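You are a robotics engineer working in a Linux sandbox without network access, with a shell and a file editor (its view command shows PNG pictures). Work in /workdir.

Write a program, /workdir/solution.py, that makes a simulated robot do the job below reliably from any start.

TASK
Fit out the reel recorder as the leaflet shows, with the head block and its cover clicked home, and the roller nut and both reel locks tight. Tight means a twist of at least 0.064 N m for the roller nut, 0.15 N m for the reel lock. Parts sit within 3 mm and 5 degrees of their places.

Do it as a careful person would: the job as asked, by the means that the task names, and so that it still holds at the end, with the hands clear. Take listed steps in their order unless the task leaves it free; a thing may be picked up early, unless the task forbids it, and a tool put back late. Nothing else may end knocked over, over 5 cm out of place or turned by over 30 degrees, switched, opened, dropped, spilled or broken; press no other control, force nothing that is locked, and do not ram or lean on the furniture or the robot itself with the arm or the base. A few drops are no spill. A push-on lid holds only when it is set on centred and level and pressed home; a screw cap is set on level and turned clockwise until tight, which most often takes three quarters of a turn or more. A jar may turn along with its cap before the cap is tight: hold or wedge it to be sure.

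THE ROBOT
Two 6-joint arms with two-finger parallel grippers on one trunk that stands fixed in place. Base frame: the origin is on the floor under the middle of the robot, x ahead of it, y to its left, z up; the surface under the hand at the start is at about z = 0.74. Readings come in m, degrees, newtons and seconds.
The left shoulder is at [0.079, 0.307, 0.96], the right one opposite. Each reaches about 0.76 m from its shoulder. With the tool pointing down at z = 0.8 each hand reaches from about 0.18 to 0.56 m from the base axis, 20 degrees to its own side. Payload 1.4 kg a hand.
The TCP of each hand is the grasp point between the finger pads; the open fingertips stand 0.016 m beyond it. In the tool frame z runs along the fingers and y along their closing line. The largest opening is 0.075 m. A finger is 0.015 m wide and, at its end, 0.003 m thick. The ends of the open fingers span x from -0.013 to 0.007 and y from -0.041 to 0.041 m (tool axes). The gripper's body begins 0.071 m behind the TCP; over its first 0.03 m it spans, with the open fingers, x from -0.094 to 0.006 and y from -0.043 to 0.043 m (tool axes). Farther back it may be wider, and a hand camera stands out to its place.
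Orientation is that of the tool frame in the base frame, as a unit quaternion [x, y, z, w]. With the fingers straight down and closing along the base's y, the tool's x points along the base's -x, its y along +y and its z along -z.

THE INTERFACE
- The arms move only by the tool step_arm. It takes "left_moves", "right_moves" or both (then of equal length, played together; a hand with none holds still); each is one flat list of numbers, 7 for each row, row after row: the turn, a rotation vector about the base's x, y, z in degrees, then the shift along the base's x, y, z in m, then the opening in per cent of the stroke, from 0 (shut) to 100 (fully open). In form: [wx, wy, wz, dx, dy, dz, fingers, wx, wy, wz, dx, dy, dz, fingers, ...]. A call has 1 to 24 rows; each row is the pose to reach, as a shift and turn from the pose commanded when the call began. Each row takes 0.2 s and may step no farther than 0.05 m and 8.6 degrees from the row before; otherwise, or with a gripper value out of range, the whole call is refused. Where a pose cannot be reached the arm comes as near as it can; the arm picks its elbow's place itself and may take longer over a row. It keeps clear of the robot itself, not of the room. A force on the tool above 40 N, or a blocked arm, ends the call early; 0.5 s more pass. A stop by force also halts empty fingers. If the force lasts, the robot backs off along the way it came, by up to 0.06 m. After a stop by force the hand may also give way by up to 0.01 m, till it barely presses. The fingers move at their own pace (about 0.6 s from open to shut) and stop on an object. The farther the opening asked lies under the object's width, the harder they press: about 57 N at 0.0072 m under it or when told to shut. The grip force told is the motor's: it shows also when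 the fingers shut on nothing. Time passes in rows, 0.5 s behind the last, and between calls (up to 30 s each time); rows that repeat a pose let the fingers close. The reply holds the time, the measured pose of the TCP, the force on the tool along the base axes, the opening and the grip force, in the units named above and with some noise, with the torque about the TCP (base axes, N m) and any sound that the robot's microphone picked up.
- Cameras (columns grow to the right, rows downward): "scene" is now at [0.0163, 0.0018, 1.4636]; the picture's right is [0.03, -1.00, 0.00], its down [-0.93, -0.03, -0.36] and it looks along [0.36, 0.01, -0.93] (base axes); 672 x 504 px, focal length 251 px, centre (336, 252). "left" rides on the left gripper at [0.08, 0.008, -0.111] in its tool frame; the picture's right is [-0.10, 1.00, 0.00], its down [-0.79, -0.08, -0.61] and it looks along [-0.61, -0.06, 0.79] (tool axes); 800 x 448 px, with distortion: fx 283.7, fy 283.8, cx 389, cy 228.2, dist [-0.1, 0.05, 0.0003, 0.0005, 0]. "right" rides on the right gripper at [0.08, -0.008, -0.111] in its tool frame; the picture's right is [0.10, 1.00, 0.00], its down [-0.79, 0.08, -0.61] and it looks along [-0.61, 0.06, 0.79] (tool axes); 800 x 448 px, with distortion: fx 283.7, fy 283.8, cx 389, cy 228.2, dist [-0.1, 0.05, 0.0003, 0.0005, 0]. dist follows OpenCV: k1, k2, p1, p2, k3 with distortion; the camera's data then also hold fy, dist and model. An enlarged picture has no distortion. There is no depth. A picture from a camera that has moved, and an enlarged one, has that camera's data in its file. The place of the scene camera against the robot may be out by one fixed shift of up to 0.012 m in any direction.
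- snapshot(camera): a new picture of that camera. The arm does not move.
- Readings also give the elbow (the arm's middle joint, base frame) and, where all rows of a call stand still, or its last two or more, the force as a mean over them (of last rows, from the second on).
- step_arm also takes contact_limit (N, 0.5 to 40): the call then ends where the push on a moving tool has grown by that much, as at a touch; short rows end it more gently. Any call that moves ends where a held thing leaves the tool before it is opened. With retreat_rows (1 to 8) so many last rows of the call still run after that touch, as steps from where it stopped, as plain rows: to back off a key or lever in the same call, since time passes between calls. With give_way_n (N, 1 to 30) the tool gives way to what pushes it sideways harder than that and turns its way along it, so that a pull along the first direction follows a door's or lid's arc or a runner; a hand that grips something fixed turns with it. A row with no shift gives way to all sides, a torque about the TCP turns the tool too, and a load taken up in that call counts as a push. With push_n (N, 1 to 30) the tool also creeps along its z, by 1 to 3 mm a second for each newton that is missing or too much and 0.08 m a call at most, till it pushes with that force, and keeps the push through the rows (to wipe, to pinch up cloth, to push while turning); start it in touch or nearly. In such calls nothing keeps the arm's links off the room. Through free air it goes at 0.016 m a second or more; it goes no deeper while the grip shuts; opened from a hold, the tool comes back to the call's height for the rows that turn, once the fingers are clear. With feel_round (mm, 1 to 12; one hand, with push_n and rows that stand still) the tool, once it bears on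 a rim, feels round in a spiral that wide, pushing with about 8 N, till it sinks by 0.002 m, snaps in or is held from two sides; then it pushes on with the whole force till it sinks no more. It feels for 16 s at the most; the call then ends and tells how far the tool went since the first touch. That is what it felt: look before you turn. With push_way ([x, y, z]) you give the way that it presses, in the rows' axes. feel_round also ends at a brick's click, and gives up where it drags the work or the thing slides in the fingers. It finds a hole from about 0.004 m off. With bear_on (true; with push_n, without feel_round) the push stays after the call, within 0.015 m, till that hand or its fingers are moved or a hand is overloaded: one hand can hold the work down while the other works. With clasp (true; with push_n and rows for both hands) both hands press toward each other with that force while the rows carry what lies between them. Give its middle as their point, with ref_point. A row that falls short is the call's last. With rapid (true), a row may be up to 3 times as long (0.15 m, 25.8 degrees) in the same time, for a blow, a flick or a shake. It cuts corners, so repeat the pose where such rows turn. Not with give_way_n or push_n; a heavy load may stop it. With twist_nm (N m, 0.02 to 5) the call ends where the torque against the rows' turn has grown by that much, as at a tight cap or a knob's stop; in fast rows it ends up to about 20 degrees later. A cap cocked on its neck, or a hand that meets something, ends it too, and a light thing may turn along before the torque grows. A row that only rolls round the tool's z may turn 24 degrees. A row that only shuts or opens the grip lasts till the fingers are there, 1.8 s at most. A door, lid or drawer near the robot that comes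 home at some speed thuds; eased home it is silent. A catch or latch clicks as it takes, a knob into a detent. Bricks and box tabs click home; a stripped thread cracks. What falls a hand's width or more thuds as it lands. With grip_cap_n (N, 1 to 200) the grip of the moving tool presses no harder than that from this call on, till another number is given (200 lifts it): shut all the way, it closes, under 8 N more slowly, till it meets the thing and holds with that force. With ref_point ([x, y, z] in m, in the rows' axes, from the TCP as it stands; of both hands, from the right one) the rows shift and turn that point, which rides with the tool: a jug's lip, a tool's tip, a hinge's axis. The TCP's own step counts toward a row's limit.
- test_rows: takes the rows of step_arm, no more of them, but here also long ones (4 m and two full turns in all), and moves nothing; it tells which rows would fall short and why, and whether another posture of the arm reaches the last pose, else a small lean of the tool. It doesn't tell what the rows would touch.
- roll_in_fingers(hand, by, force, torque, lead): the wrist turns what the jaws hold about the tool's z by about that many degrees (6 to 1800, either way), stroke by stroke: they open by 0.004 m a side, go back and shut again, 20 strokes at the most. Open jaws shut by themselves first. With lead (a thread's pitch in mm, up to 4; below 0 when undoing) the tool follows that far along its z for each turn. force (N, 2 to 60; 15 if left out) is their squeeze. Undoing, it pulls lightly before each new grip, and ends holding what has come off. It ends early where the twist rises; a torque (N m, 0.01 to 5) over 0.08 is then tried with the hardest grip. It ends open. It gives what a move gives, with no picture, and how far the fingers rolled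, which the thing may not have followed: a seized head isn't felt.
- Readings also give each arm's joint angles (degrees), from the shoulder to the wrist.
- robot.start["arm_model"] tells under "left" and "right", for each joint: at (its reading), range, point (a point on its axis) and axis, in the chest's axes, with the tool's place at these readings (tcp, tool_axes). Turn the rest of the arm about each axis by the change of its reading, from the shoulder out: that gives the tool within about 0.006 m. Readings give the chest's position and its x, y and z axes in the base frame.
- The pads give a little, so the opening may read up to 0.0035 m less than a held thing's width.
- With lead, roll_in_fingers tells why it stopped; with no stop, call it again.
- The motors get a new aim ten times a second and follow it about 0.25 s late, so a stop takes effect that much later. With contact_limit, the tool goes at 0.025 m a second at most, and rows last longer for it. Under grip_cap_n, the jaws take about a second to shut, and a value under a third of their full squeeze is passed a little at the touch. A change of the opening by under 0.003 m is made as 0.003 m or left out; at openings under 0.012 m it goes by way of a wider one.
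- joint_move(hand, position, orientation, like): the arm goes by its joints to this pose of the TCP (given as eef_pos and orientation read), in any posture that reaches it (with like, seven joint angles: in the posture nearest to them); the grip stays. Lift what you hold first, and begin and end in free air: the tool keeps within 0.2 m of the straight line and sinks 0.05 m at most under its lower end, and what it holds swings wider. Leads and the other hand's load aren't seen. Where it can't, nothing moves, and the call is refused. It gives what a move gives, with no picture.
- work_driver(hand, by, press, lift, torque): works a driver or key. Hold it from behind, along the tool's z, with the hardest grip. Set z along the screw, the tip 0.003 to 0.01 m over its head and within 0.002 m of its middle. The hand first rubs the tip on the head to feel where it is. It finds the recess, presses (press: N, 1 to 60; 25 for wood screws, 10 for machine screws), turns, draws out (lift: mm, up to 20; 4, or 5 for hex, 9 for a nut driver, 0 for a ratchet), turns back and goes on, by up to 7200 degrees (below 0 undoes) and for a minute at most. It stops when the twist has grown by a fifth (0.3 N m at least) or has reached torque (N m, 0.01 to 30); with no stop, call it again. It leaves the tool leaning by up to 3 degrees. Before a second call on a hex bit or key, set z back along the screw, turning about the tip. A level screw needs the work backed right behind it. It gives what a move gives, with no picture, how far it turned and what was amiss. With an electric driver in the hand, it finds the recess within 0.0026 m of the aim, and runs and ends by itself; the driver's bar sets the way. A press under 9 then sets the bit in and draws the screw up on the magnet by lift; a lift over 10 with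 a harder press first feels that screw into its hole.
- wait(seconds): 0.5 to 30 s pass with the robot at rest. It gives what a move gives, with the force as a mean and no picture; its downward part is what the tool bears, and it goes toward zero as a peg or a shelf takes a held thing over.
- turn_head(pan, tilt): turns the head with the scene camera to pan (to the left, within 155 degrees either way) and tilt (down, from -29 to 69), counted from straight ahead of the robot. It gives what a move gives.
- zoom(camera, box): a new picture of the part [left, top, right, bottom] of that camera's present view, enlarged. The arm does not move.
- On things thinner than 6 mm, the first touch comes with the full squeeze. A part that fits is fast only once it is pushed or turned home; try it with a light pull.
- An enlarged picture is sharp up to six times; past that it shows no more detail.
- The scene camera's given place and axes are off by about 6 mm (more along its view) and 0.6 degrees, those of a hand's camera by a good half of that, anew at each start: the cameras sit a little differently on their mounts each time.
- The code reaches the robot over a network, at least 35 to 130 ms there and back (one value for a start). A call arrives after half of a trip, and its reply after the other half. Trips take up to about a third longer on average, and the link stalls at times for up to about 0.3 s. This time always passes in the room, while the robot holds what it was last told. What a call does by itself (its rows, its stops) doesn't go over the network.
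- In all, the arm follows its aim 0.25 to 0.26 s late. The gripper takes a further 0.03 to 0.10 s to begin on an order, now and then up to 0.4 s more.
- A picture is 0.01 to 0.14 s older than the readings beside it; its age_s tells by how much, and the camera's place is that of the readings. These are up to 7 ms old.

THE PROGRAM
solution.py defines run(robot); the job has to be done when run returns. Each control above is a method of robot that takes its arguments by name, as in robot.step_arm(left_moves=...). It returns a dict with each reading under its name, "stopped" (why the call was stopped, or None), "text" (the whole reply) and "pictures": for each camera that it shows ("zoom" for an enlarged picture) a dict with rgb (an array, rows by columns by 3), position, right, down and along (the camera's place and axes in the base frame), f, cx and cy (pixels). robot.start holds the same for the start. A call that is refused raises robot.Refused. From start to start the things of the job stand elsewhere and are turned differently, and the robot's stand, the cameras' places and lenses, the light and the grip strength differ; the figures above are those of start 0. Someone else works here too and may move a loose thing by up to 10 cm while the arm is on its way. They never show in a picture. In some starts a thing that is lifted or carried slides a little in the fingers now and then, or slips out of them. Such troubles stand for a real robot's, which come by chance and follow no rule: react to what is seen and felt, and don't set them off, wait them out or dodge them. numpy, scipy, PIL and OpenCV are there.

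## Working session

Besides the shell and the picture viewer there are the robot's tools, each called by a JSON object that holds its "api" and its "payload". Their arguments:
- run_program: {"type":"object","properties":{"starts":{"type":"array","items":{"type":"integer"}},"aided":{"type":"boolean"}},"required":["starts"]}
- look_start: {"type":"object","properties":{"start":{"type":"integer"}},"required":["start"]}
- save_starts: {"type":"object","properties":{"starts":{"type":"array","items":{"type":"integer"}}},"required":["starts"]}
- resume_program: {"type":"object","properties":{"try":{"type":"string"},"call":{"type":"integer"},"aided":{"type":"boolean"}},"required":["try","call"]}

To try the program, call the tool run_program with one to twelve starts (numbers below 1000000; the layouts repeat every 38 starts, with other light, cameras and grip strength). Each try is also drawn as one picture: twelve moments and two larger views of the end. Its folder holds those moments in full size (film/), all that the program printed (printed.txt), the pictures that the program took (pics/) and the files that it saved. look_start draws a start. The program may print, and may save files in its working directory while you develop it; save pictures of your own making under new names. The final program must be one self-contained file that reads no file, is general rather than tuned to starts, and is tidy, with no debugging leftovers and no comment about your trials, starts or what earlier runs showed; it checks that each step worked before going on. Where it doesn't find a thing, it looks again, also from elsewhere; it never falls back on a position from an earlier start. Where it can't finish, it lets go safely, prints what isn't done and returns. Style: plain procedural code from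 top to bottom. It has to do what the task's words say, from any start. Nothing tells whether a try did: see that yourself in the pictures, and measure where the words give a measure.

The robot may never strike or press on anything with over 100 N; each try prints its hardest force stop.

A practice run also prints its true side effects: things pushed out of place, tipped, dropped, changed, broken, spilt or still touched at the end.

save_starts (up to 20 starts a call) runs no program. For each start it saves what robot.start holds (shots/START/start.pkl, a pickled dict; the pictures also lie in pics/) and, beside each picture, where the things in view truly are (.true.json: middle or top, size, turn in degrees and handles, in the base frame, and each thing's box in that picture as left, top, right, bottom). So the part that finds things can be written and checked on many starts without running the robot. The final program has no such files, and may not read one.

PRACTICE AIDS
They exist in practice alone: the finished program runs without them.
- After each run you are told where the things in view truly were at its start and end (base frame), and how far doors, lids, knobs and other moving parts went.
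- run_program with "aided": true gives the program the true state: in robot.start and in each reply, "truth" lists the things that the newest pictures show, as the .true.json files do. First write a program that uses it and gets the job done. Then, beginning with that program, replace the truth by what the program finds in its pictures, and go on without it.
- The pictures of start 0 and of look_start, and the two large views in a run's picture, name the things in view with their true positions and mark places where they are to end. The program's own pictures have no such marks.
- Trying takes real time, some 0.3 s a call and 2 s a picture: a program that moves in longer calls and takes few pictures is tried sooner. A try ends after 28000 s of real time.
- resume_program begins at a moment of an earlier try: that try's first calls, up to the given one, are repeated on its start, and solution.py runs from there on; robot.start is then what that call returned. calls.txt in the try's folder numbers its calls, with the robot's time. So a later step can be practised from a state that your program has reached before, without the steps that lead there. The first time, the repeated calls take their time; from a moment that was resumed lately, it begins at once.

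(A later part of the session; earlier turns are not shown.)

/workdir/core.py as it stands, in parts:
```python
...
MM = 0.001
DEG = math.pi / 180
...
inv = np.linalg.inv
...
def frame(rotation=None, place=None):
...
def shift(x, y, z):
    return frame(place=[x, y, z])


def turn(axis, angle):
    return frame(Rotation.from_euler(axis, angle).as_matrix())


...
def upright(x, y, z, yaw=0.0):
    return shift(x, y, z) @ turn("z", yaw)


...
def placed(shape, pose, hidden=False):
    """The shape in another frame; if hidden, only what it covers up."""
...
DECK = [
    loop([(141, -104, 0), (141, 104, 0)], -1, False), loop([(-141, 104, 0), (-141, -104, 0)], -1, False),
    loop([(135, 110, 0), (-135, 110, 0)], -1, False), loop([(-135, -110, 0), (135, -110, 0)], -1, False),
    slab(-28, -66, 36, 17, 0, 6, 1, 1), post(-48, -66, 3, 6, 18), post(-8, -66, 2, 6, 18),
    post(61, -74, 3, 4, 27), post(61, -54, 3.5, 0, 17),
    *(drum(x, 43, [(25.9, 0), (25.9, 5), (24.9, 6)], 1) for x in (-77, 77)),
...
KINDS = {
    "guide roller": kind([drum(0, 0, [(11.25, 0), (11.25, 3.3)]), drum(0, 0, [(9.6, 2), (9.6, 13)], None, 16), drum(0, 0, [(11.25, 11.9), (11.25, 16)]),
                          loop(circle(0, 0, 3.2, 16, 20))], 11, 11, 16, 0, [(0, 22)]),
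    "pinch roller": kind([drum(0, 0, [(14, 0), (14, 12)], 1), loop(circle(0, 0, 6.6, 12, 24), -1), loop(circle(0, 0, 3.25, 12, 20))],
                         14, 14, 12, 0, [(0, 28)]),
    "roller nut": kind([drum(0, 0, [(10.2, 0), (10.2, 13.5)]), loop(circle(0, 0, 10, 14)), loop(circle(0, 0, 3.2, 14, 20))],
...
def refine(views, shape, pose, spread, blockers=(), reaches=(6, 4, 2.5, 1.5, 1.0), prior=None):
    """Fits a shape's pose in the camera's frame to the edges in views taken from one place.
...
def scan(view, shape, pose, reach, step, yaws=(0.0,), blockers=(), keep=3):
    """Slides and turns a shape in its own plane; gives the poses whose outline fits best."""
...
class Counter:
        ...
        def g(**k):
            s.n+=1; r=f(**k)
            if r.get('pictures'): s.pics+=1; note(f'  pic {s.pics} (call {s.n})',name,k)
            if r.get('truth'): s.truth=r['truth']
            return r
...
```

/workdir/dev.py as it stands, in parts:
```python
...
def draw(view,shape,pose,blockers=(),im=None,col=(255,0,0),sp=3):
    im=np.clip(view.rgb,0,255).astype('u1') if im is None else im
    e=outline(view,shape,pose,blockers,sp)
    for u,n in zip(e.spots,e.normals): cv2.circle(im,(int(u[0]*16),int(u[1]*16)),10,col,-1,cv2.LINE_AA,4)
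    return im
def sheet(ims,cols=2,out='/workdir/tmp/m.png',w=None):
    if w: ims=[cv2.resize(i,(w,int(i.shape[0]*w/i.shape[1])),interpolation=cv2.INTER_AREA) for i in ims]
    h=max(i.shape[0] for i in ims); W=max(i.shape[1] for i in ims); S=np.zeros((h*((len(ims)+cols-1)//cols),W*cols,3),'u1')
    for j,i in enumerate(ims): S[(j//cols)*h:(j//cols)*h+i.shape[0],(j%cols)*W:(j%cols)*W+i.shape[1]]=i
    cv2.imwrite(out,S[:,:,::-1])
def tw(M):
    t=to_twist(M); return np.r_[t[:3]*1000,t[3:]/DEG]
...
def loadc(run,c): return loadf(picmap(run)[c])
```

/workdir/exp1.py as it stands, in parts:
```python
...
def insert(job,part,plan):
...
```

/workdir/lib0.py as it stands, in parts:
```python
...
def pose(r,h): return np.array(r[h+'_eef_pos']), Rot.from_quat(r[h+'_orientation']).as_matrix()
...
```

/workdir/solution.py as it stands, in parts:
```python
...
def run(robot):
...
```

```bash
cd /workdir; grep -E '=====|=>|SEATED|CONTACT|ENTERED|TRUTH|feel|STROKE|stroke|regrip|heard' runs/011_start10/log.txt | cut -c1-200
```

```text
===== pinch roller left 0.0 1.419186551320764 False
  => dipped [-0.47  0.81 25.12 -0.43  0.7  -2.83]
  feel -1 out -1.2 across 0.5 h 1.9 drag 0.5
  feel 0 out -2.2 across 2.4 h -2.3 drag 0.5
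ENTERED pinch roller 0 [ 0.54  3.21 20.74  0.13  1.19 -2.35]
  => down [-0.08  2.18 13.17  0.37  0.44 -2.33]
  => press 8 [-0.25  2.14  1.3  -0.14  0.24 -2.33]
  => press 14 [-0.56  2.25  1.17 -0.14  0.28 -2.38]
  => press 20 [-0.55  2.51  1.06 -0.06  0.34 -2.26]
  => press 26 [-2.8   5.64 -2.61  0.66  0.87 -2.36]
  => eased [ 0.3   2.45  1.48 -0.14  0.09 -2.31]
SEATED pinch roller call 64 [ 0.44  2.04  2.65  1.41 -0.84 -2.62]
  => opened [-0.24  2.8   2.97  1.53 -0.73 -2.6 ]
  => lifted [-0.51  2.98 37.26  1.73 -0.59 -2.61]
TRUTH pinch roller [ 60.31 -73.97  10.  ] -108.0 0 [0.814, 0.826] {}
===== roller nut left 0.0 2.2889024310362567 False
  => dipped [-0.06  1.22 11.7   0.95  1.11 -4.59]
  feel -1 out -1.3 across 0.6 h -1.2 drag 0.5
  feel 0 out -1.1 across 1.4 h -1.3 drag 0.5
  feel 1 out -1.0 across -1.2 h -1.4 drag 0.7
  feel 2 out -0.5 across 1.2 h -1.3 drag 0.9
  feel 3 out -1.0 across -1.6 h -1.5 drag 1.1
  feel 4 out -0.7 across 1.6 h -1.6 drag 1.2
  feel 5 out -1.0 across -1.6 h -1.5 drag 1.3
  feel 6 out -0.5 across 1.6 h -1.4 drag 1.4
CONTACT roller nut too high by -1.0815597197165774 call 105
  => dipped [-1.61  1.38 14.19  0.69  0.03  0.39]
  feel -1 out -1.7 across -1.2 h 3.3 drag 0.5
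  feel 0 out -1.7 across 0.3 h 3.1 drag 0.5
  feel 1 out -1.8 across -2.3 h 3.0 drag 0.8
  feel 2 out -1.4 across 2.3 h 2.2 drag 0.9
  feel 3 out -1.0 across -1.1 h -1.3 drag 0.9
ENTERED roller nut 1 [-1.52 -0.01  9.69  0.56  0.34  0.42]
TRUTH roller nut [ 59.31 -74.04  29.  ] -312.0 0 [0.832, 0.846] {}
stroke range 160.0 195.0
STROKE 0 False turned 8 total 8 [ 1.55  3.38  9.94  0.12 -0.19] [-0.05, 0.3, -0.06] stopped in row 4 (left hand): the torque grew by the amount asked; the commanded pose is now the measured one False
TRUTH roller nut [ 59.31 -74.04  29.  ] -319.0 0 [0.832, 0.846] {}
  => opened [ 1.54  3.24  9.91 -0.45 -2.   -5.58]
  => lifted [ 0.6   3.32 44.02 -0.23 -1.78 -3.94]
TRUTH roller nut [ 59.31 -74.04  29.  ] -319.0 0 [0.832, 0.846] {}
===== blue reel left 0.0 2.0303772761075307 False
  => dipped [-2.56 -0.57 26.89  2.45  1.43  9.03]
  feel -1 out -2.1 across -2.4 h 1.9 drag 0.5
  feel 0 out -1.9 across -1.3 h 1.9 drag 0.5
  feel 1 out -1.7 across -4.3 h 1.8 drag 1.1
  feel 2 out -1.3 across -1.0 h 1.7 drag 0.8
  feel 3 out -1.4 across -4.2 h 1.8 drag 1.3
  feel 4 out -1.4 across 2.2 h -7.7 drag 1.1
ENTERED blue reel 0 [ 0.45  2.47 17.36  2.6   2.88 12.71]
  => down [-1.12 -0.16  2.12  0.79  1.02 15.07]
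  => press 8 [-1.54  0.18  1.35  0.68  1.12 15.12]
  => press 14 [-1.59  0.61  1.1   0.76  1.13 15.13]
  => press 20 [-2.72  1.78  0.14  0.93  1.28 15.18]
  => eased [-0.38  1.    1.87  0.67  0.83 15.24]
SEATED blue reel call 182 [-0.48  1.4   1.6  -0.01  0.56 15.32]
  => opened [-1.28  1.1   1.83  0.04  0.62 15.32]
  => lifted [-1.96 -0.17 35.92  0.37  0.92 17.43]
TRUTH blue reel [76.23 42.42 12.  ] -167.0 0 [0.816, 0.828] {}
===== reel lock left 0.0 5.5483502671793845 False
  => dipped [-2.09 -0.77 17.   -0.99  0.37  4.05]
  feel -1 out 1.0 across -2.1 h 4.0 drag 0.5
  feel 0 out 1.5 across -0.6 h 3.9 drag 0.5
  feel 1 out 1.2 across -3.7 h 3.8 drag 1.0
  feel 2 out 1.6 across 3.8 h 3.5 drag 0.8
  feel 3 out 1.1 across 0.6 h 3.6 drag 0.6
  feel 4 out 1.5 across 4.2 h 3.4 drag 1.1
  feel 5 out 1.7 across 0.9 h 3.9 drag 0.8
  feel 6 out 2.1 across 4.3 h 3.4 drag 1.3
CONTACT reel lock too high by 2.834975768123037 call 232
  => dipped [-0.97  1.83 16.1   1.57 -0.41  7.81]
  feel -1 out -1.2 across -1.8 h 3.1 drag 0.5
  feel 0 out -0.7 across -0.5 h 2.8 drag 0.5
  feel 1 out -0.7 across -3.4 h 3.1 drag 1.0
  feel 2 out -0.7 across 1.8 h -1.5 drag 0.8
ENTERED reel lock 1 [ 1.92  0.56 11.54  2.15  0.2  11.05]
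TRUTH reel lock [75.23 42.35 36.  ] -95.0 4 [0.836, 0.856] {}
TRUTH reel lock [-174.08  367.75  -61.  ] -230.0 0 [0.74, 0.758] {}
stroke range 100.0 195.0
STROKE 0 False turned 92 total 92 [ 0.73 -0.78 11.06 -0.37 -0.49] [0.1, 0.29, -0.06] stopped in row 18 (left hand): the torque grew by the amount asked; the commanded pose is now the measured one Fals
TRUTH reel lock [75.23 42.35 34.  ] -185.0 0 [0.835, 0.853] {}
TRUTH reel lock [-174.08  367.75  -61.  ] -230.0 0 [0.74, 0.758] {}
  regrip 0 [-1.51 -0.09  0.16  0.1   0.2   2.25] 0.029 25.4
STROKE 1 True turned 193 total 285 [-6.98 -2.22 13.86 -2.26  0.34] [-0.14, 0.01, 0.06] None False
  regrip 0 [-1.5  -0.56  0.72 -0.2   0.39  2.11] 0.0286 26.6
STROKE 2 True turned 193 total 478 [-7.62 -2.3  13.69 -2.48  0.38] [-0.11, -0.13, 0.09] None False
TRUTH reel lock [75.23 42.35 33.  ] -215.0 0 [0.834, 0.852] {}
TRUTH reel lock [-174.08  367.75  -61.  ] -230.0 0 [0.74, 0.758] {}
  regrip 0 [-1.53 -0.46  0.33 -0.19  0.4   2.11] 0.0286 26.4
STROKE 3 True turned 193 total 672 [-7.25 -2.35 13.   -2.52  0.68] [-0.03, 0.15, 0.1] None False
  regrip 0 [-1.49 -1.19  0.1  -0.25  0.46  2.56] 0.029 21.2
STROKE 4 True turned 193 total 865 [-7.73 -2.41 11.75 -2.75  0.79] [-0.04, 0.04, 0.08] None False
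TRUTH reel lock [75.23 42.35 31.  ] -242.0 0 [0.832, 0.85] {}
TRUTH reel lock [-174.08  367.75  -61.  ] -230.0 0 [0.74, 0.758] {}
  regrip 0 [-1.66  0.09  0.86 -0.04  0.44  2.28] 0.0279 26.2
STROKE 5 True turned 193 total 1058 [-6.98 -2.22 11.8  -2.2   0.5 ] [-0.24, -0.24, 0.1] None False
  regrip 0 [-1.5  -0.62  1.02 -0.08  0.36  2.21] 0.029 26.4
STROKE 6 True turned 193 total 1251 [-7.71 -2.36 11.25 -2.69  0.6 ] [0.11, 0.25, 0.06] None False
TRUTH reel lock [75.23 42.35 30.  ] -270.0 0 [0.831, 0.849] {}
TRUTH reel lock [-174.08  367.75  -61.  ] -230.0 0 [0.74, 0.758] {}
  regrip 0 [-1.55 -0.87  0.44 -0.18  0.3   2.22] 0.0287 25.9
STROKE 7 True turned 194 total 1445 [-7.99 -2.46 10.03 -2.63  0.42] [-0.01, 0.02, 0.07] None False
  regrip 0 [-1.59 -0.53  0.15 -0.04  0.26  2.24] 0.0286 26.2
STROKE 8 True turned 194 total 1638 [-7.69 -2.56  9.5  -2.58  0.63] [0.05, 0.16, 0.07] None False
TRUTH reel lock [75.23 42.35 29.  ] -299.0 0 [0.83, 0.848] {}
TRUTH reel lock [-174.08  367.75  -61.  ] -230.0 0 [0.74, 0.758] {}
  regrip 0 [-1.84 -0.14  0.74 -0.06  0.45  2.19] 0.0291 26.4
STROKE 9 True turned 193 total 1832 [-7.31 -2.36  9.27 -2.53  0.52] [0.05, 0.21, 0.09] None False
  regrip 0 [-1.59 -0.32  0.59 -0.06  0.35  2.37] 0.0284 26.1
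STROKE 10 True turned 193 total 2025 [-7.29 -2.66  8.09 -2.4   0.28] [-0.16, -0.19, 0.06] None False
TRUTH reel lock [75.23 42.35 27.  ] -325.0 0 [0.828, 0.846] {}
TRUTH reel lock [-174.08  367.75  -61.  ] -230.0 0 [0.74, 0.758] {}
  regrip 0 [-1.65 -0.29  0.39 -0.01  0.48  2.14] 0.0287 26.6
STROKE 11 False turned 151 total 2176 [-4.59 -4.62  8.05 -2.55  0.47] [0.01, -0.08, -0.35] stopped in row 9 (left hand): the torque grew by the amount asked; the commanded pose is now the measured one
TRUTH reel lock [75.23 42.35 27.  ] -106.0 0 [0.828, 0.846] {}
TRUTH reel lock [-174.08  367.75  -61.  ] -230.0 0 [0.74, 0.758] {}
  regrip 0 [-2.15 -1.05  1.19  0.29  0.55  3.36] 0.0288 26.2
STROKE 12 False turned 369 total 2545 [ 2.73  0.04  7.17 -0.1   0.84] [0.04, 0.09, -0.24] stopped in row 4 (left hand): the torque grew by the amount asked; the commanded pose is now the measured one 
TRUTH reel lock [75.23 42.35 27.  ] -106.0 0 [0.828, 0.846] {}
TRUTH reel lock [-174.08  367.75  -61.  ] -230.0 0 [0.74, 0.758] {}
  regrip 9 [-118.51 -119.      8.48    2.94    1.58   24.73] 0.0248 0.1
STROKE 13 True turned 58 total 2603 [176.45 -82.49  23.8    2.63   0.84] [-0.12, -0.05, 0.05] None False
  regrip 6 [-2.72 -3.59 -1.64  2.18  0.14  1.46] 0.0286 21.0
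STROKE 14 False turned 369 total 2971 [2.18 0.08 3.18 1.55 1.14] [0.07, 0.03, -0.28] stopped in row 4 (left hand): the torque grew by the amount asked; the commanded pose is now the measured one False
TRUTH reel lock [75.23 42.35 27.  ] -108.0 0 [0.828, 0.846] {}
TRUTH reel lock [-174.08  367.75  -61.  ] -230.0 0 [0.74, 0.758] {}
  regrip 9 [-106.82 -108.22    6.45    2.7     0.81   23.52] 0.0207 0.0
STROKE 15 True turned 83 total 3054 [161.34 -77.97  21.45   2.5   -0.77] [-0.07, -0.09, 0.09] None False
  regrip 9 [-2.43 -0.76 -1.54  1.22  0.34  4.33] 0.029 26.5
STROKE 16 False turned 362 total 3417 [ 2.61  0.7   1.4  -0.57  0.55] [0.22, -0.01, -0.39] stopped in row 4 (left hand): the torque grew by the amount asked; the commanded pose is now the measured one
TRUTH reel lock [75.23 42.35 27.  ] -106.0 0 [0.828, 0.846] {}
TRUTH reel lock [-174.08  367.75  -61.  ] -230.0 0 [0.74, 0.758] {}
  regrip 9 [-127.21 -108.4     9.08    4.97   -4.23   25.39] 0.0 0.1
STROKE 17 True turned 29 total 3445 [157.31 -85.87  19.42   6.51  -0.85] [-0.05, -0.08, 0.05] None False
  regrip 9 [-101.64  -84.76   -1.25   13.19   -1.48   24.71] 0.0162 0.1
STROKE 18 True turned 39 total 3484 [126.71 -68.81   9.06  12.98   4.86] [-0.12, -0.06, 0.07] None False
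TRUTH reel lock [75.23 42.35 27.  ] -105.0 0 [0.828, 0.846] {}
TRUTH reel lock [-174.08  367.75  -61.  ] -230.0 0 [0.74, 0.758] {}
  regrip 9 [ -85.84 -135.34   -2.69   12.63   -5.15   29.83] 0.0 22.3
STROKE 19 True turned 374 total 3858 [187.62 -47.15   9.25  16.87   4.3 ] [-0.07, -0.06, 0.04] None False
  regrip 9 [ -96.24 -126.47   14.72   17.86   -0.22   32.11] 0.0239 0.1
STROKE 20 True turned 193 total 4051 [  0.06 -21.97   3.43  -4.04  -4.42] [0.01, 0.02, 0.06] None False
TRUTH reel lock [75.23 42.35 27.  ] -105.0 0 [0.828, 0.846] {}
TRUTH reel lock [-174.08  367.75  -61.  ] -230.0 0 [0.74, 0.758] {}
  regrip 9 [-2.37 -5.14 -1.5   2.21 -4.05 -1.7 ] 0.0287 21.3
STROKE 21 False turned 38 total 4089 [11.23 -4.35 -1.01  1.48 -1.22] [-0.27, -0.14, -0.02] stopped in row 8 (left hand): the torque grew by the amount asked; the commanded pose is now the measured one
TRUTH reel lock [75.23 42.35 27.  ] -108.0 0 [0.828, 0.846] {}
TRUTH reel lock [-174.08  367.75  -61.  ] -230.0 0 [0.74, 0.758] {}
  regrip 0 [-1.69  0.04 -0.04  0.22  0.51  2.11] 0.029 26.4
STROKE 22 False turned 370 total 4459 [ 1.63 -0.22 -0.49 -0.27  0.68] [0.11, 0.23, -0.23] stopped in row 4 (left hand): the torque grew by the amount asked; the commanded pose is now the measured one 
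TRUTH reel lock [75.23 42.35 27.  ] -109.0 0 [0.828, 0.846] {}
TRUTH reel lock [-174.08  367.75  -61.  ] -230.0 0 [0.74, 0.758] {}
  regrip 9 [-102.2  -105.33   17.04    4.07    0.93   23.45] 0.0248 0.0
STROKE 23 True turned 68 total 4527 [161.71 -72.85  28.     3.76   0.55] [-0.11, -0.04, 0.05] None False
  regrip 9 [-1.39 -3.85 -2.01  0.96 -0.01  4.48] 0.0291 26.3
  => opened [  6.08   2.54  -3.5   -3.36  -4.21 115.12]
  => lifted [  5.9    6.96  35.08  -3.47  -3.89 113.7 ]
TRUTH reel lock [75.23 42.35 27.  ] -109.0 0 [0.828, 0.846] {}
TRUTH reel lock [-174.08  367.75  -61.  ] -230.0 0 [0.74, 0.758] {}
```

```bash
cd /workdir && grep -E '=====|=>|SEATED|CONTACT|ENTERED|TRUTH|feel|STROKE|stroke|regrip|heard' runs/011_start16/log.txt | grep -v -E 'TRUTH reel lock.*-61' | cut -c1-150 | head -120
```

```text
===== pinch roller left 0.0 2.897558451816378 False
  => dipped [ 0.42  1.8  22.58  0.54 -0.52  0.31]
  feel -1 out -2.3 across -0.4 h -5.0 drag 0.5
ENTERED pinch roller 0 [ 0.71  2.32 18.03  0.93 -0.81  0.3 ]
  => down [-0.13  1.68  5.77 -1.11 -0.2   0.53]
  => press 8 [-0.27  2.04  1.44 -0.98 -0.41  0.43]
  => press 14 [ 0.51  2.    0.63 -0.78 -0.56  0.54]
  => eased [-0.43  2.04  2.83 -0.81 -0.28  0.52]
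SEATED pinch roller call 64 [1.23 1.74 2.6  0.11 1.37 0.7 ]
  => opened [0.79 1.37 2.87 0.03 1.39 0.72]
  => lifted [ 0.43  0.02 36.64  0.23  1.33  0.78]
TRUTH pinch roller [ 58.74 -74.4   10.  ] 222.0 0 [0.814, 0.826] {}
===== roller nut right 0.0 2.3738296399008685 False
  => dipped [ 1.11  1.32 11.17  0.32  0.04  1.33]
  feel -1 out -0.3 across 1.2 h -3.6 drag 0.5
  feel 0 out -0.3 across 2.7 h -3.7 drag 0.5
  feel 1 out -0.2 across -0.4 h -3.8 drag 0.5
  feel 2 out -0.1 across 2.9 h -3.8 drag 0.8
  feel 3 out 0.3 across -0.3 h -4.0 drag 0.7
ENTERED roller nut 0 [-0.31 -0.26  6.97  0.31 -0.19  0.96]
TRUTH roller nut [ 58.74 -74.4   29.  ] -32.0 0 [0.832, 0.846] {}
stroke range 119.99999999999999 195.0
STROKE 0 True turned 75 total 75 [ 0.87  0.28  5.89 -0.27 -0.58] [0.09, -0.04, 0.08] None False
TRUTH roller nut [ 58.74 -74.4   29.  ] 252.0 0 [0.832, 0.846] {}
  regrip 0 [ 1.05 -1.47 -0.22 -0.03 -0.41 -0.12] 0.0195 25.1
STROKE 1 True turned 195 total 269 [ 1.54  0.65  4.77 -0.16 -0.78] [-0.08, -0.01, 0.11] None False
  regrip 0 [ 0.96 -1.52 -0.97 -0.15 -0.43 -0.09] 0.0201 24.0
STROKE 2 True turned 194 total 464 [ 1.73  0.44  3.99  0.16 -0.76] [0.17, -0.08, 0.06] None False
TRUTH roller nut [ 58.74 -74.4   28.  ] 227.0 0 [0.831, 0.845] {}
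  regrip 0 [ 1.23 -2.47 -1.23 -0.13 -0.47 -0.08] 0.0198 24.6
STROKE 3 True turned 195 total 658 [ 1.02  0.21  3.2  -0.31 -0.64] [0.11, 0.0, 0.06] None False
  regrip 0 [ 0.74 -2.33 -0.1  -0.08 -0.26 -0.13] 0.0198 24.1
STROKE 4 True turned 194 total 853 [ 1.39  0.2   3.67 -0.19 -0.85] [0.1, -0.03, 0.07] None False
TRUTH roller nut [ 58.74 -74.4   27.  ] 196.0 0 [0.83, 0.844] {}
  regrip 0 [ 0.89 -2.6  -0.33 -0.02 -0.55  0.  ] 0.0198 24.8
STROKE 5 True turned 195 total 1047 [ 1.21  0.23  3.19 -0.18 -0.71] [0.11, 0.03, 0.08] None False
  regrip 0 [ 1.12 -0.84 -0.39  0.01 -0.36 -0.19] 0.0195 25.4
STROKE 6 True turned 195 total 1242 [ 2.01  0.69  2.59 -0.12 -0.65] [-0.08, 0.03, 0.09] None False
TRUTH roller nut [ 58.74 -74.4   26.  ] 168.0 0 [0.829, 0.843] {}
  regrip 0 [ 1.25 -0.97 -0.45 -0.14 -0.39 -0.16] 0.0201 24.6
STROKE 7 True turned 194 total 1436 [ 1.77  0.56  1.63  0.31 -0.56] [0.13, -0.15, 0.08] None False
  regrip 0 [ 0.82 -2.95 -0.97 -0.1  -0.81 -0.13] 0.0195 24.5
STROKE 8 True turned 195 total 1631 [ 1.17  0.16  0.89 -0.11 -0.75] [0.09, -0.02, 0.03] None False
TRUTH roller nut [ 58.74 -74.4   25.  ] 135.0 0 [0.828, 0.842] {}
  regrip 0 [ 0.99 -2.02  0.34 -0.13 -0.57 -0.07] 0.0198 24.2
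STROKE 9 True turned 195 total 1826 [ 1.31  0.16  1.5  -0.07 -0.71] [0.07, -0.06, 0.07] None False
  regrip 0 [ 0.58 -3.27 -1.11 -0.08 -0.48 -0.01] 0.0198 25.1
STROKE 10 True turned 194 total 2020 [ 0.89  0.11 -0.16 -0.2  -0.61] [0.07, -0.03, 0.09] None False
TRUTH roller nut [ 58.74 -74.4   24.  ] 104.0 0 [0.827, 0.841] {}
  regrip 0 [ 1.14 -1.85 -0.86 -0.04 -0.5  -0.25] 0.0195 24.8
STROKE 11 False turned 146 total 2166 [ 2.62  1.27  0.   -0.27 -0.56] [-0.18, -0.04, -0.14] stopped in row 7 (right hand): the torque grew by the amou
TRUTH roller nut [ 58.74 -74.4   23.  ] -32.0 0 [0.826, 0.84] {}
  regrip 0 [ 0.99  1.35 -0.7  -0.16 -0.63  2.48] 0.0195 25.2
STROKE 12 False turned 361 total 2527 [-0.62  0.1  -0.29  0.23 -0.1 ] [0.17, -0.04, -0.18] stopped in row 4 (right hand): the torque grew by the amoun
TRUTH roller nut [ 58.74 -74.4   23.  ] -31.0 0 [0.826, 0.84] {}
  regrip 9 [-129.49 -112.01   13.04    4.02   -1.6    25.96] 0.0089 0.1
STROKE 13 True turned 64 total 2591 [189.5  -81.02  34.46   2.23   1.23] [0.07, -0.09, 0.04] None False
  regrip 9 [-0.06 -4.   -4.65  1.35 -0.81 -1.34] 0.0271 22.5
STROKE 14 False turned 52 total 2643 [ 4.99 -0.48 -4.78  0.48 -1.17] [0.06, -0.08, -0.08] stopped in row 11 (right hand): the torque grew by the amoun
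TRUTH roller nut [ 58.74 -74.4   23.  ] -31.0 0 [0.826, 0.84] {}
  regrip 6 [-0.04 -2.09 -3.03  0.73  0.21  5.21] 0.0281 25.3
STROKE 15 False turned 38 total 2681 [ 0.96  0.91 -3.69  0.09 -0.16] [0.02, -0.08, -0.05] stopped in row 9 (right hand): the torque grew by the amount
TRUTH roller nut [ 58.74 -74.4   23.  ] -31.0 0 [0.826, 0.84] {}
  regrip 0 [ 1.34  0.22 -0.68 -0.14 -0.41  2.48] 0.0195 25.2
STROKE 16 False turned 361 total 3042 [ 0.51  0.78 -1.59  0.1  -0.15] [0.11, -0.03, -0.19] stopped in row 4 (right hand): the torque grew by the amoun
TRUTH roller nut [ 58.74 -74.4   23.  ] -31.0 0 [0.826, 0.84] {}
  regrip 9 [-137.64  -83.      2.44    4.16    0.66   23.49] 0.0017 0.1
STROKE 17 True turned 85 total 3127 [149.56 -92.44  16.1    2.05   1.38] [0.02, -0.13, 0.08] None False
  regrip 9 [ 0.19 -7.55 -4.33  1.38 -3.02  6.25] 0.0267 22.7
STROKE 18 False turned 68 total 3196 [ 7.88 -3.43 -6.23  1.77 -0.61] [0.02, -0.08, -0.03] stopped in row 15 (right hand): the torque grew by the amoun
TRUTH roller nut [ 58.74 -74.4   23.  ] -31.0 0 [0.826, 0.84] {}
  regrip 1 [ 1.74  1.06 -0.82  0.22  0.34  4.14] 0.0267 24.2
STROKE 19 False turned 43 total 3238 [ 2.59  0.56 -2.6   0.34 -1.09] [0.0, -0.06, -0.06] stopped in row 10 (right hand): the torque grew by the amount
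TRUTH roller nut [ 58.74 -74.4   23.  ] -31.0 0 [0.826, 0.84] {}
  regrip 1 [-0.06 -0.71 -2.08  0.94  0.45  4.96] 0.0274 21.9
STROKE 20 False turned 41 total 3279 [ 1.49  0.55 -4.24  0.45  0.41] [0.08, -0.06, -0.07] stopped in row 10 (right hand): the torque grew by the amoun
TRUTH roller nut [ 58.74 -74.4   23.  ] -31.0 0 [0.826, 0.84] {}
  regrip 1 [1.1  1.76 0.9  0.19 0.63 3.85] 0.0195 25.1
STROKE 21 False turned 361 total 3640 [-2.11 -0.7  -1.89 -0.09  1.34] [0.03, 0.04, -0.18] stopped in row 4 (right hand): the torque grew by the amount
TRUTH roller nut [ 58.74 -74.4   23.  ] -31.0 0 [0.826, 0.84] {}
  regrip 9 [-119.08  -98.92   12.18    1.61   -2.12   25.06] 0.0026 0.1
STROKE 22 True turned 194 total 3834 [  9.48 -13.65  -3.57  -2.96  -4.29] [0.01, 0.04, 0.06] None False
TRUTH roller nut [ 58.74 -74.4   23.  ] -31.0 0 [0.826, 0.84] {}
  regrip 9 [ 0.46 -9.49 -1.41  1.23 -2.7   1.05] 0.0281 24.4
STROKE 23 False turned 82 total 3916 [ 8.8  -5.65 -4.7  -0.85 -1.12] [0.03, -0.11, -0.09] stopped in row 15 (right hand): the torque grew by the amoun
TRUTH roller nut [ 58.74 -74.4   23.  ] -31.0 0 [0.826, 0.84] {}
  regrip 9 [ -5.38 -10.54  -0.65  -0.37  -0.07 -23.56] 0.0 0.2
  => opened [12.39  0.34 -5.11 -2.31 -2.29 97.5 ]
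  => lifted [12.75 -0.23 30.5  -1.97 -2.74 98.8 ]
TRUTH roller nut [ 59.88 -74.02  23.  ] -31.0 0 [0.826, 0.84] {}
===== blue reel left 6.0 3.955395674395841 False
  => dipped [ 1.12 -0.02 26.93  0.43 -0.37 -0.26]
  feel -1 out -1.0 across 1.3 h 1.4 drag 0.5
  feel 0 out -1.1 across 2.8 h 1.4 drag 0.5
  feel 1 out -1.0 across -0.9 h 1.3 drag 0.5
  feel 2 out -1.0 across 2.8 h 1.1 drag 0.7
  feel 3 out -0.6 across -1.4 h 1.4 drag 0.7
  feel 4 out -0.9 across 3.0 h 1.3 drag 0.8
  feel 5 out -0.8 across -1.2 h 1.5 drag 0.7
  feel 6 out -0.7 across 3.0 h 1.0 drag 0.9
CONTACT blue reel too high by 1.2263946493276667 call 367
  => dipped [ 1.67  1.63 26.89  0.59 -0.77 -1.57]
  feel -1 out -2.5 across -0.3 h 1.5 drag 0.5
  feel 0 out -2.6 across 2.1 h 1.1 drag 0.5
  feel 1 out -2.5 across -1.9 h 1.6 drag 0.6
  feel 2 out -2.6 across 2.2 h 1.3 drag 0.6
  feel 3 out -2.3 across -1.9 h 1.8 drag 0.7
  feel 4 out -2.4 across 2.3 h 1.2 drag 0.8
  feel 5 out -2.1 across -2.2 h 1.3 drag 0.8
  feel 6 out -2.3 across 2.5 h 1.1 drag 0.9
CONTACT blue reel too high by 1.1299072961489034 call 383
  => dipped [-0.19 -0.47 26.78  0.16 -0.24 -0.81]
  feel -1 out 0.3 across 0.3 h 1.4 drag 0.5
  feel 0 out 0.1 across 1.9 h 1.3 drag 0.5
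  feel 1 out 0.3 across -2.1 h 1.6 drag 0.6
  feel 2 out 0.3 across 2.1 h 1.2 drag 0.7
  feel 3 out 0.3 across -2.2 h 1.3 drag 0.7
  feel 4 out 0.4 across 2.0 h 1.1 drag 0.8
  feel 5 out 0.6 across -2.1 h 1.3 drag 0.8
  feel 6 out 0.3 across 2.1 h 1.2 drag 0.9
```

```bash
cd /workdir && grep -E '=====|=>|SEATED|CONTACT|ENTERED|TRUTH|feel|STROKE|stroke|regrip|heard' runs/011_start8/log.txt | grep -v -E 'TRUTH reel lock.*-61' | cut -c1-150 | head -70
```

```text
===== pinch roller left 0.0 2.6759299257100224 False
  => dipped [-0.03  1.06 25.22 -0.84 -0.14 -0.83]
  feel -1 out -1.0 across -0.5 h 1.9 drag 0.5
  feel 0 out -1.0 across 1.4 h 2.0 drag 0.5
  feel 1 out -0.4 across -2.3 h 2.0 drag 0.7
  feel 2 out -0.9 across 1.5 h 1.7 drag 0.7
  feel 3 out -0.4 across -2.5 h 1.9 drag 0.8
  feel 4 out -1.2 across 1.4 h 1.6 drag 0.9
  feel 5 out -0.1 across -2.6 h 2.2 drag 1.0
  feel 6 out -1.0 across 1.4 h 1.8 drag 1.0
CONTACT pinch roller too high by 3.5220624313169293 call 65
  => dipped [ 1.58  3.18 23.15  0.36 -0.25 -3.18]
  feel -1 out -4.1 across -1.0 h -2.4 drag 0.5
  feel 0 out -4.4 across 0.2 h -6.1 drag 0.5
ENTERED pinch roller 1 [ 2.86  3.32 16.9   0.84 -0.56 -3.04]
  => down [ 0.69  3.98  1.5   0.45 -0.42 -2.85]
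  => press 8 [ 1.96  3.72  1.07  0.25 -0.41 -2.79]
  => press 14 [ 2.15  4.5  -0.18  0.41 -0.51 -2.81]
  => eased [ 1.3   3.55  2.42  0.17 -0.24 -2.91]
SEATED pinch roller call 79 [ 1.27  2.12  2.86  0.6   1.65 -2.66]
  => opened [ 2.19  2.69  1.63  0.58  1.6  -2.61]
  => lifted [ 2.23  4.04 36.06  0.89  1.52 -2.62]
TRUTH pinch roller [ 59.14 -74.96  10.  ] 253.0 0 [0.814, 0.826] {}
===== roller nut right 0.0 2.2930418769093026 False
  => dipped [ 1.06  0.9  11.75  0.54 -0.59  0.26]
  feel -1 out -0.5 across 1.5 h 0.6 drag 0.5
  feel 0 out -0.6 across 2.5 h 0.5 drag 0.5
  feel 1 out -0.7 across -1.7 h 0.4 drag 0.5
  feel 2 out -0.1 across 1.2 h 0.5 drag 0.6
  feel 3 out -0.2 across -3.6 h 0.2 drag 0.8
  feel 4 out -0.1 across -0.5 h 0.4 drag 0.7
  feel 5 out -0.1 across -3.7 h 0.3 drag 1.1
  feel 6 out -0.0 across 2.2 h 0.5 drag 0.9
CONTACT roller nut too high by 2.1473868818023405 call 122
  => dipped [-0.42  2.86 12.19  1.66 -0.26  0.24]
  feel -1 out -2.6 across -0.5 h 1.0 drag 0.5
  feel 0 out -2.4 across 1.5 h 1.2 drag 0.5
  feel 1 out -2.8 across -2.1 h 0.6 drag 0.7
  feel 2 out -2.2 across 1.1 h 0.8 drag 0.7
  feel 3 out -2.3 across -1.9 h 0.7 drag 0.9
  feel 4 out -2.0 across 2.1 h 0.7 drag 1.0
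  feel 5 out -1.9 across -1.3 h 0.6 drag 1.1
  feel 6 out -1.9 across 2.1 h 0.8 drag 1.3
CONTACT roller nut too high by 3.1076155660920493 call 138
  => dipped [ 0.21 -1.08 12.66  0.14 -0.12  1.47]
  feel -1 out 1.2 across 0.3 h 1.6 drag 0.5
  feel 0 out 1.2 across 1.8 h 1.6 drag 0.5
  feel 1 out 1.2 across -1.1 h 1.3 drag 0.6
  feel 2 out 1.2 across 2.1 h 1.5 drag 0.8
  feel 3 out 1.5 across -1.4 h 1.2 drag 0.9
  feel 4 out 1.6 across 2.0 h 1.6 drag 1.0
  feel 5 out 1.7 across -1.6 h 1.3 drag 1.1
  feel 6 out 1.6 across 1.9 h 1.4 drag 1.3
CONTACT roller nut too high by 2.5361161050702212 call 154
  => dipped [-0.39  4.34 12.32  1.54 -0.43  0.75]
  feel -1 out -4.0 across -0.5 h 1.1 drag 0.5
  feel 0 out -4.0 across 1.7 h 1.3 drag 0.5
  feel 1 out -3.7 across -1.1 h 0.9 drag 0.6
  feel 2 out -3.7 across 1.7 h 1.2 drag 0.8
  feel 3 out -3.5 across -3.0 h 0.8 drag 0.9
  feel 4 out -3.5 across 0.5 h 0.9 drag 0.9
  feel 5 out -3.3 across -2.9 h 1.0 drag 1.2
  feel 6 out -3.2 across 2.8 h 1.3 drag 1.1
CONTACT roller nut too high by 1.6944987655621544 call 171
TRUTH roller nut [ 60.85 -77.22  34.  ] 94.0 1 [0.837, 0.851] {}
stroke range 119.99999999999999 195.0
STROKE 0 True turned 75 total 75 [ 2.25  1.92 11.7  -0.28 -0.7 ] [-0.03, 0.03, 0.09] None False
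TRUTH roller nut [ 58.45 -79.91  34.  ] 20.0 1 [0.837, 0.851] {}
  regrip 0 [-0.64  0.38  0.13  0.32  0.1  -0.34] 0.0 44.6
STROKE 1 True turned 195 total 269 [ 0.95  1.33 11.53 -0.21 -0.56] [0.0, -0.05, 0.06] None False
```

```bash
cd /workdir && grep -E 'SEATED|ENTERED|lifted0|=====' runs/011_start1[06]/log.txt runs/011_start8/log.txt | cut -c1-110; ls runs/011_start10/pics | head -8; cat runs/011_start10/pics/000_left.json | head -c 600
```

```text
runs/011_start10/log.txt:===== pinch roller left 0.0 1.419186551320764 False
runs/011_start10/log.txt:ENTERED pinch roller 0 [ 0.54  3.21 20.74  0.13  1.19 -2.35]
runs/011_start10/log.txt:SEATED pinch roller call 64 [ 0.44  2.04  2.65  1.41 -0.84 -2.62]
runs/011_start10/log.txt:[67 t104 l lifted0] p [345.98 177.63 869.75] lag [-0.   -1.45 -0.86  0.5   0.01 -0.01
runs/011_start10/log.txt:===== roller nut left 0.0 2.2889024310362567 False
runs/011_start10/log.txt:ENTERED roller nut 1 [-1.52 -0.01  9.69  0.56  0.34  0.42]
runs/011_start10/log.txt:[124 t169 l lifted0] p [344.94 178.1  887.34] lag [-0.08 -1.6  -0.66  0.42 -0.07  1.5
runs/011_start10/log.txt:===== blue reel left 0.0 2.0303772761075307 False
runs/011_start10/log.txt:ENTERED blue reel 0 [ 0.45  2.47 17.36  2.6   2.88 12.71]
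runs/011_start10/log.txt:SEATED blue reel call 182 [-0.48  1.4   1.6  -0.01  0.56 15.32]
runs/011_start10/log.txt:[185 t253 l lifted0] p [322.21  62.76 870.72] lag [ 0.01 -2.03 -0.19  0.13 -0.06  2.1
runs/011_start10/log.txt:===== reel lock left 0.0 5.5483502671793845 False
runs/011_start10/log.txt:ENTERED reel lock 1 [ 1.92  0.56 11.54  2.15  0.2  11.05]
runs/011_start10/log.txt:[511 t900 l lifted0] p [322.07  64.2  885.1 ] lag [-0.08 -0.1  -1.54  0.31 -0.09  0.5
runs/011_start16/log.txt:===== pinch roller left 0.0 2.897558451816378 False
runs/011_start16/log.txt:ENTERED pinch roller 0 [ 0.71  2.32 18.03  0.93 -0.81  0.3 ]
runs/011_start16/log.txt:SEATED pinch roller call 64 [1.23 1.74 2.6  0.11 1.37 0.7 ]
runs/011_start16/log.txt:[67 t101 l lifted0] p [277.03 -46.71 873.29] lag [-0.08 -2.11 -0.14  0.27 -0.05 -0.03
runs/011_start16/log.txt:===== roller nut right 0.0 2.3738296399008685 False
runs/011_start16/log.txt:ENTERED roller nut 0 [-0.31 -0.26  6.97  0.31 -0.19  0.96]
runs/011_start16/log.txt:[326 t659 r lifted0] p [275.51 -42.43 876.62] lag [ 0.01 -1.6  -0.25 -0.15  0.1   1.3
runs/011_start16/log.txt:===== blue reel left 6.0 3.955395674395841 False
runs/011_start16/log.txt:SEATED blue reel call 425 [ 3.27  0.11 12.02 -2.7   0.11 -0.37]
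runs/011_start16/log.txt:[428 t788 l lifted0] p [391.66 -51.27 883.66] lag [ 0.07  1.03  0.28 -1.09 -0.11 -0.1
runs/011_start16/log.txt:===== reel lock right 0.0 5.454207216953359 False
runs/011_start16/log.txt:ENTERED reel lock 1 [ 0.32  2.93 14.68  1.77 -0.7  -0.61]
runs/011_start8/log.txt:===== pinch roller left 0.0 2.6759299257100224 False
runs/011_start8/log.txt:ENTERED pinch roller 1 [ 2.86  3.32 16.9   0.84 -0.56 -3.04]
runs/011_start8/log.txt:SEATED pinch roller call 79 [ 1.27  2.12  2.86  0.6   1.65 -2.66]
runs/011_start8/log.txt:[82 t120 l lifted0] p [244.98 -42.54 870.6 ] lag [ 0.04 -1.57 -0.89  0.4  -0.12  0.03]
runs/011_start8/log.txt:===== roller nut right 0.0 2.2930418769093026 False
runs/011_start8/log.txt:[334 t707 r lifted0] p [247.59 -47.59 880.3 ] lag [ 0.13 -1.17 -0.77  0.36 -0.02  0.74
runs/011_start8/log.txt:===== blue reel left 0.0 2.6026613174035784 False
runs/011_start8/log.txt:SEATED blue reel call 436 [ 4.61  1.37 19.13 -1.59  1.53 -1.71]
runs/011_start8/log.txt:[439 t841 l lifted0] p [361.5  -37.98 859.74] lag [-0.   -2.4  -1.75  0.81 -0.02 -0.  
runs/011_start8/log.txt:===== reel lock left 0.0 3.8828597087512033 False
runs/011_start8/log.txt:[871 t1712 l lifted0] p [365.22 -38.86 877.77] lag [-0.16 -1.57 -1.2   0.46 -0.01  0.6
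000_left.json
000_left.png
000_right.json
000_right.png
000_scene.json
000_scene.png
005_right.json
005_right.png
{"position": [0.1972, 0.4491, 1.0991], "right": [0.0902, 0.9959, 0.0058], "down": [0.7923, -0.0753, 0.6054], "along": [0.6034, -0.05, -0.7959], "f": 283.7, "cx": 389.0, "cy": 228.2, "fy": 283.8, "dist": [-0.1, 0.05, 0.0003, 0.0005, 0], "model": "radial", "age_s": 0.04}
```

```bash
cd /workdir && cat > tmp/ov.py <<'E'
import sys,os; sys.path.insert(0,'/workdir')
from dev import *
REC={'10':(0.389,0.096,176),'16':(0.35,0.022,-85),'8':(0.32,0.021,-82),'13':(0.35,0.034,-0.5)}
def deck_in(run,call,hide):
    v=loadc(run,call); x,y,a=REC[run.split('_')[1]]; g=inv(v.pose)@upright(x,y,0.81,a*DEG)
    shape=list(DECK)+hide
    mount=frame(np.array([[-0.10,1,0],[-0.79,-0.08,-0.61],[-0.61,-0.06,0.79]]).T,[0.08,0.008,-0.111])
    best=None
    for dz in (0,0.008,-0.008):
      for s in scan(v,shape,g@shift(0,0,dz),0.03,0.003,np.arange(-6,7,2)*DEG):
        f=refine([v],shape,s,[0.02]*3+[0.06]*3,(),(10,8,6,4,2.5,1.5,1))
        if best is None or f.share>best.share: best=f
    return v,best
def show(run,call,name,seat,hide=()):
    k=KINDS[name]; S=shift(*np.array(seat[:3])*MM)@turn('z',(seat[3] if len(seat)>3 else 0)*DEG)
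    h=placed(k.shape,S,True)
    for n,s in hide: h+=placed(KINDS[n].shape,shift(*np.array(s)*MM),True)
    v,f=deck_in(run,call,h); z=loadc(run,call+1)
    P=f.pose@S; im=z.raw.copy(); draw(z,k.shape,P,(),im,(255,0,0),6); draw(z,list(DECK)+h,f.pose,(),im,(0,255,0),6)
    r=refine([z],k.shape,P,[.003]*3+[.02,.02,.1 if k.period else 1e-4],(),(3,2,1.5,1,.6,.4))
    print(run,call,name,'deck',round(f.share,2),f.count,'part',round(r.share,2),tw(inv(P)@r.pose))
    return im
if __name__=='__main__':
    ims=[show('011_10',68,'pinch roller',(61,-74,4)),show('011_16',68,'pinch roller',(61,-74,4)),
     show('011_10',125,'roller nut',(61,-74,22),[('pinch roller',(61,-74,4))]),show('011_10',512,'reel lock',(77,43,18),[('blue reel',(77,43,6))]),
     show('010_10',282,'head block',(-28,-66,6)),show('011_10',186,'blue reel',(77,43,6,13))]
    sheet(ims,2)
E
python3 tmp/ov.py
```

```text
011_10 68 pinch roller deck 0.68 447 part 0.85 [ 0.95 -2.57  4.61  0.28 -0.26 -0.  ]
011_16 68 pinch roller deck 0.69 414 part 0.85 [-2.03 -1.29  3.94  0.87 -0.01  0.  ]
011_10 125 roller nut deck 0.72 423 part 0.86 [ 0.42 -1.34  4.06 -0.14 -0.84 -0.  ]
011_10 512 reel lock deck 0.56 421 part 0.58 [ 1.2   2.08  6.94 -0.48  0.17  0.  ]
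010_10 282 head block deck 0.61 474 part 0.98 [ 0.01 -0.26  1.53 -1.18 -0.03 -0.03]
011_10 186 blue reel deck 0.73 262 part 0.79 [ 0.34 -1.54  1.21 -0.27  0.04  2.26]
```

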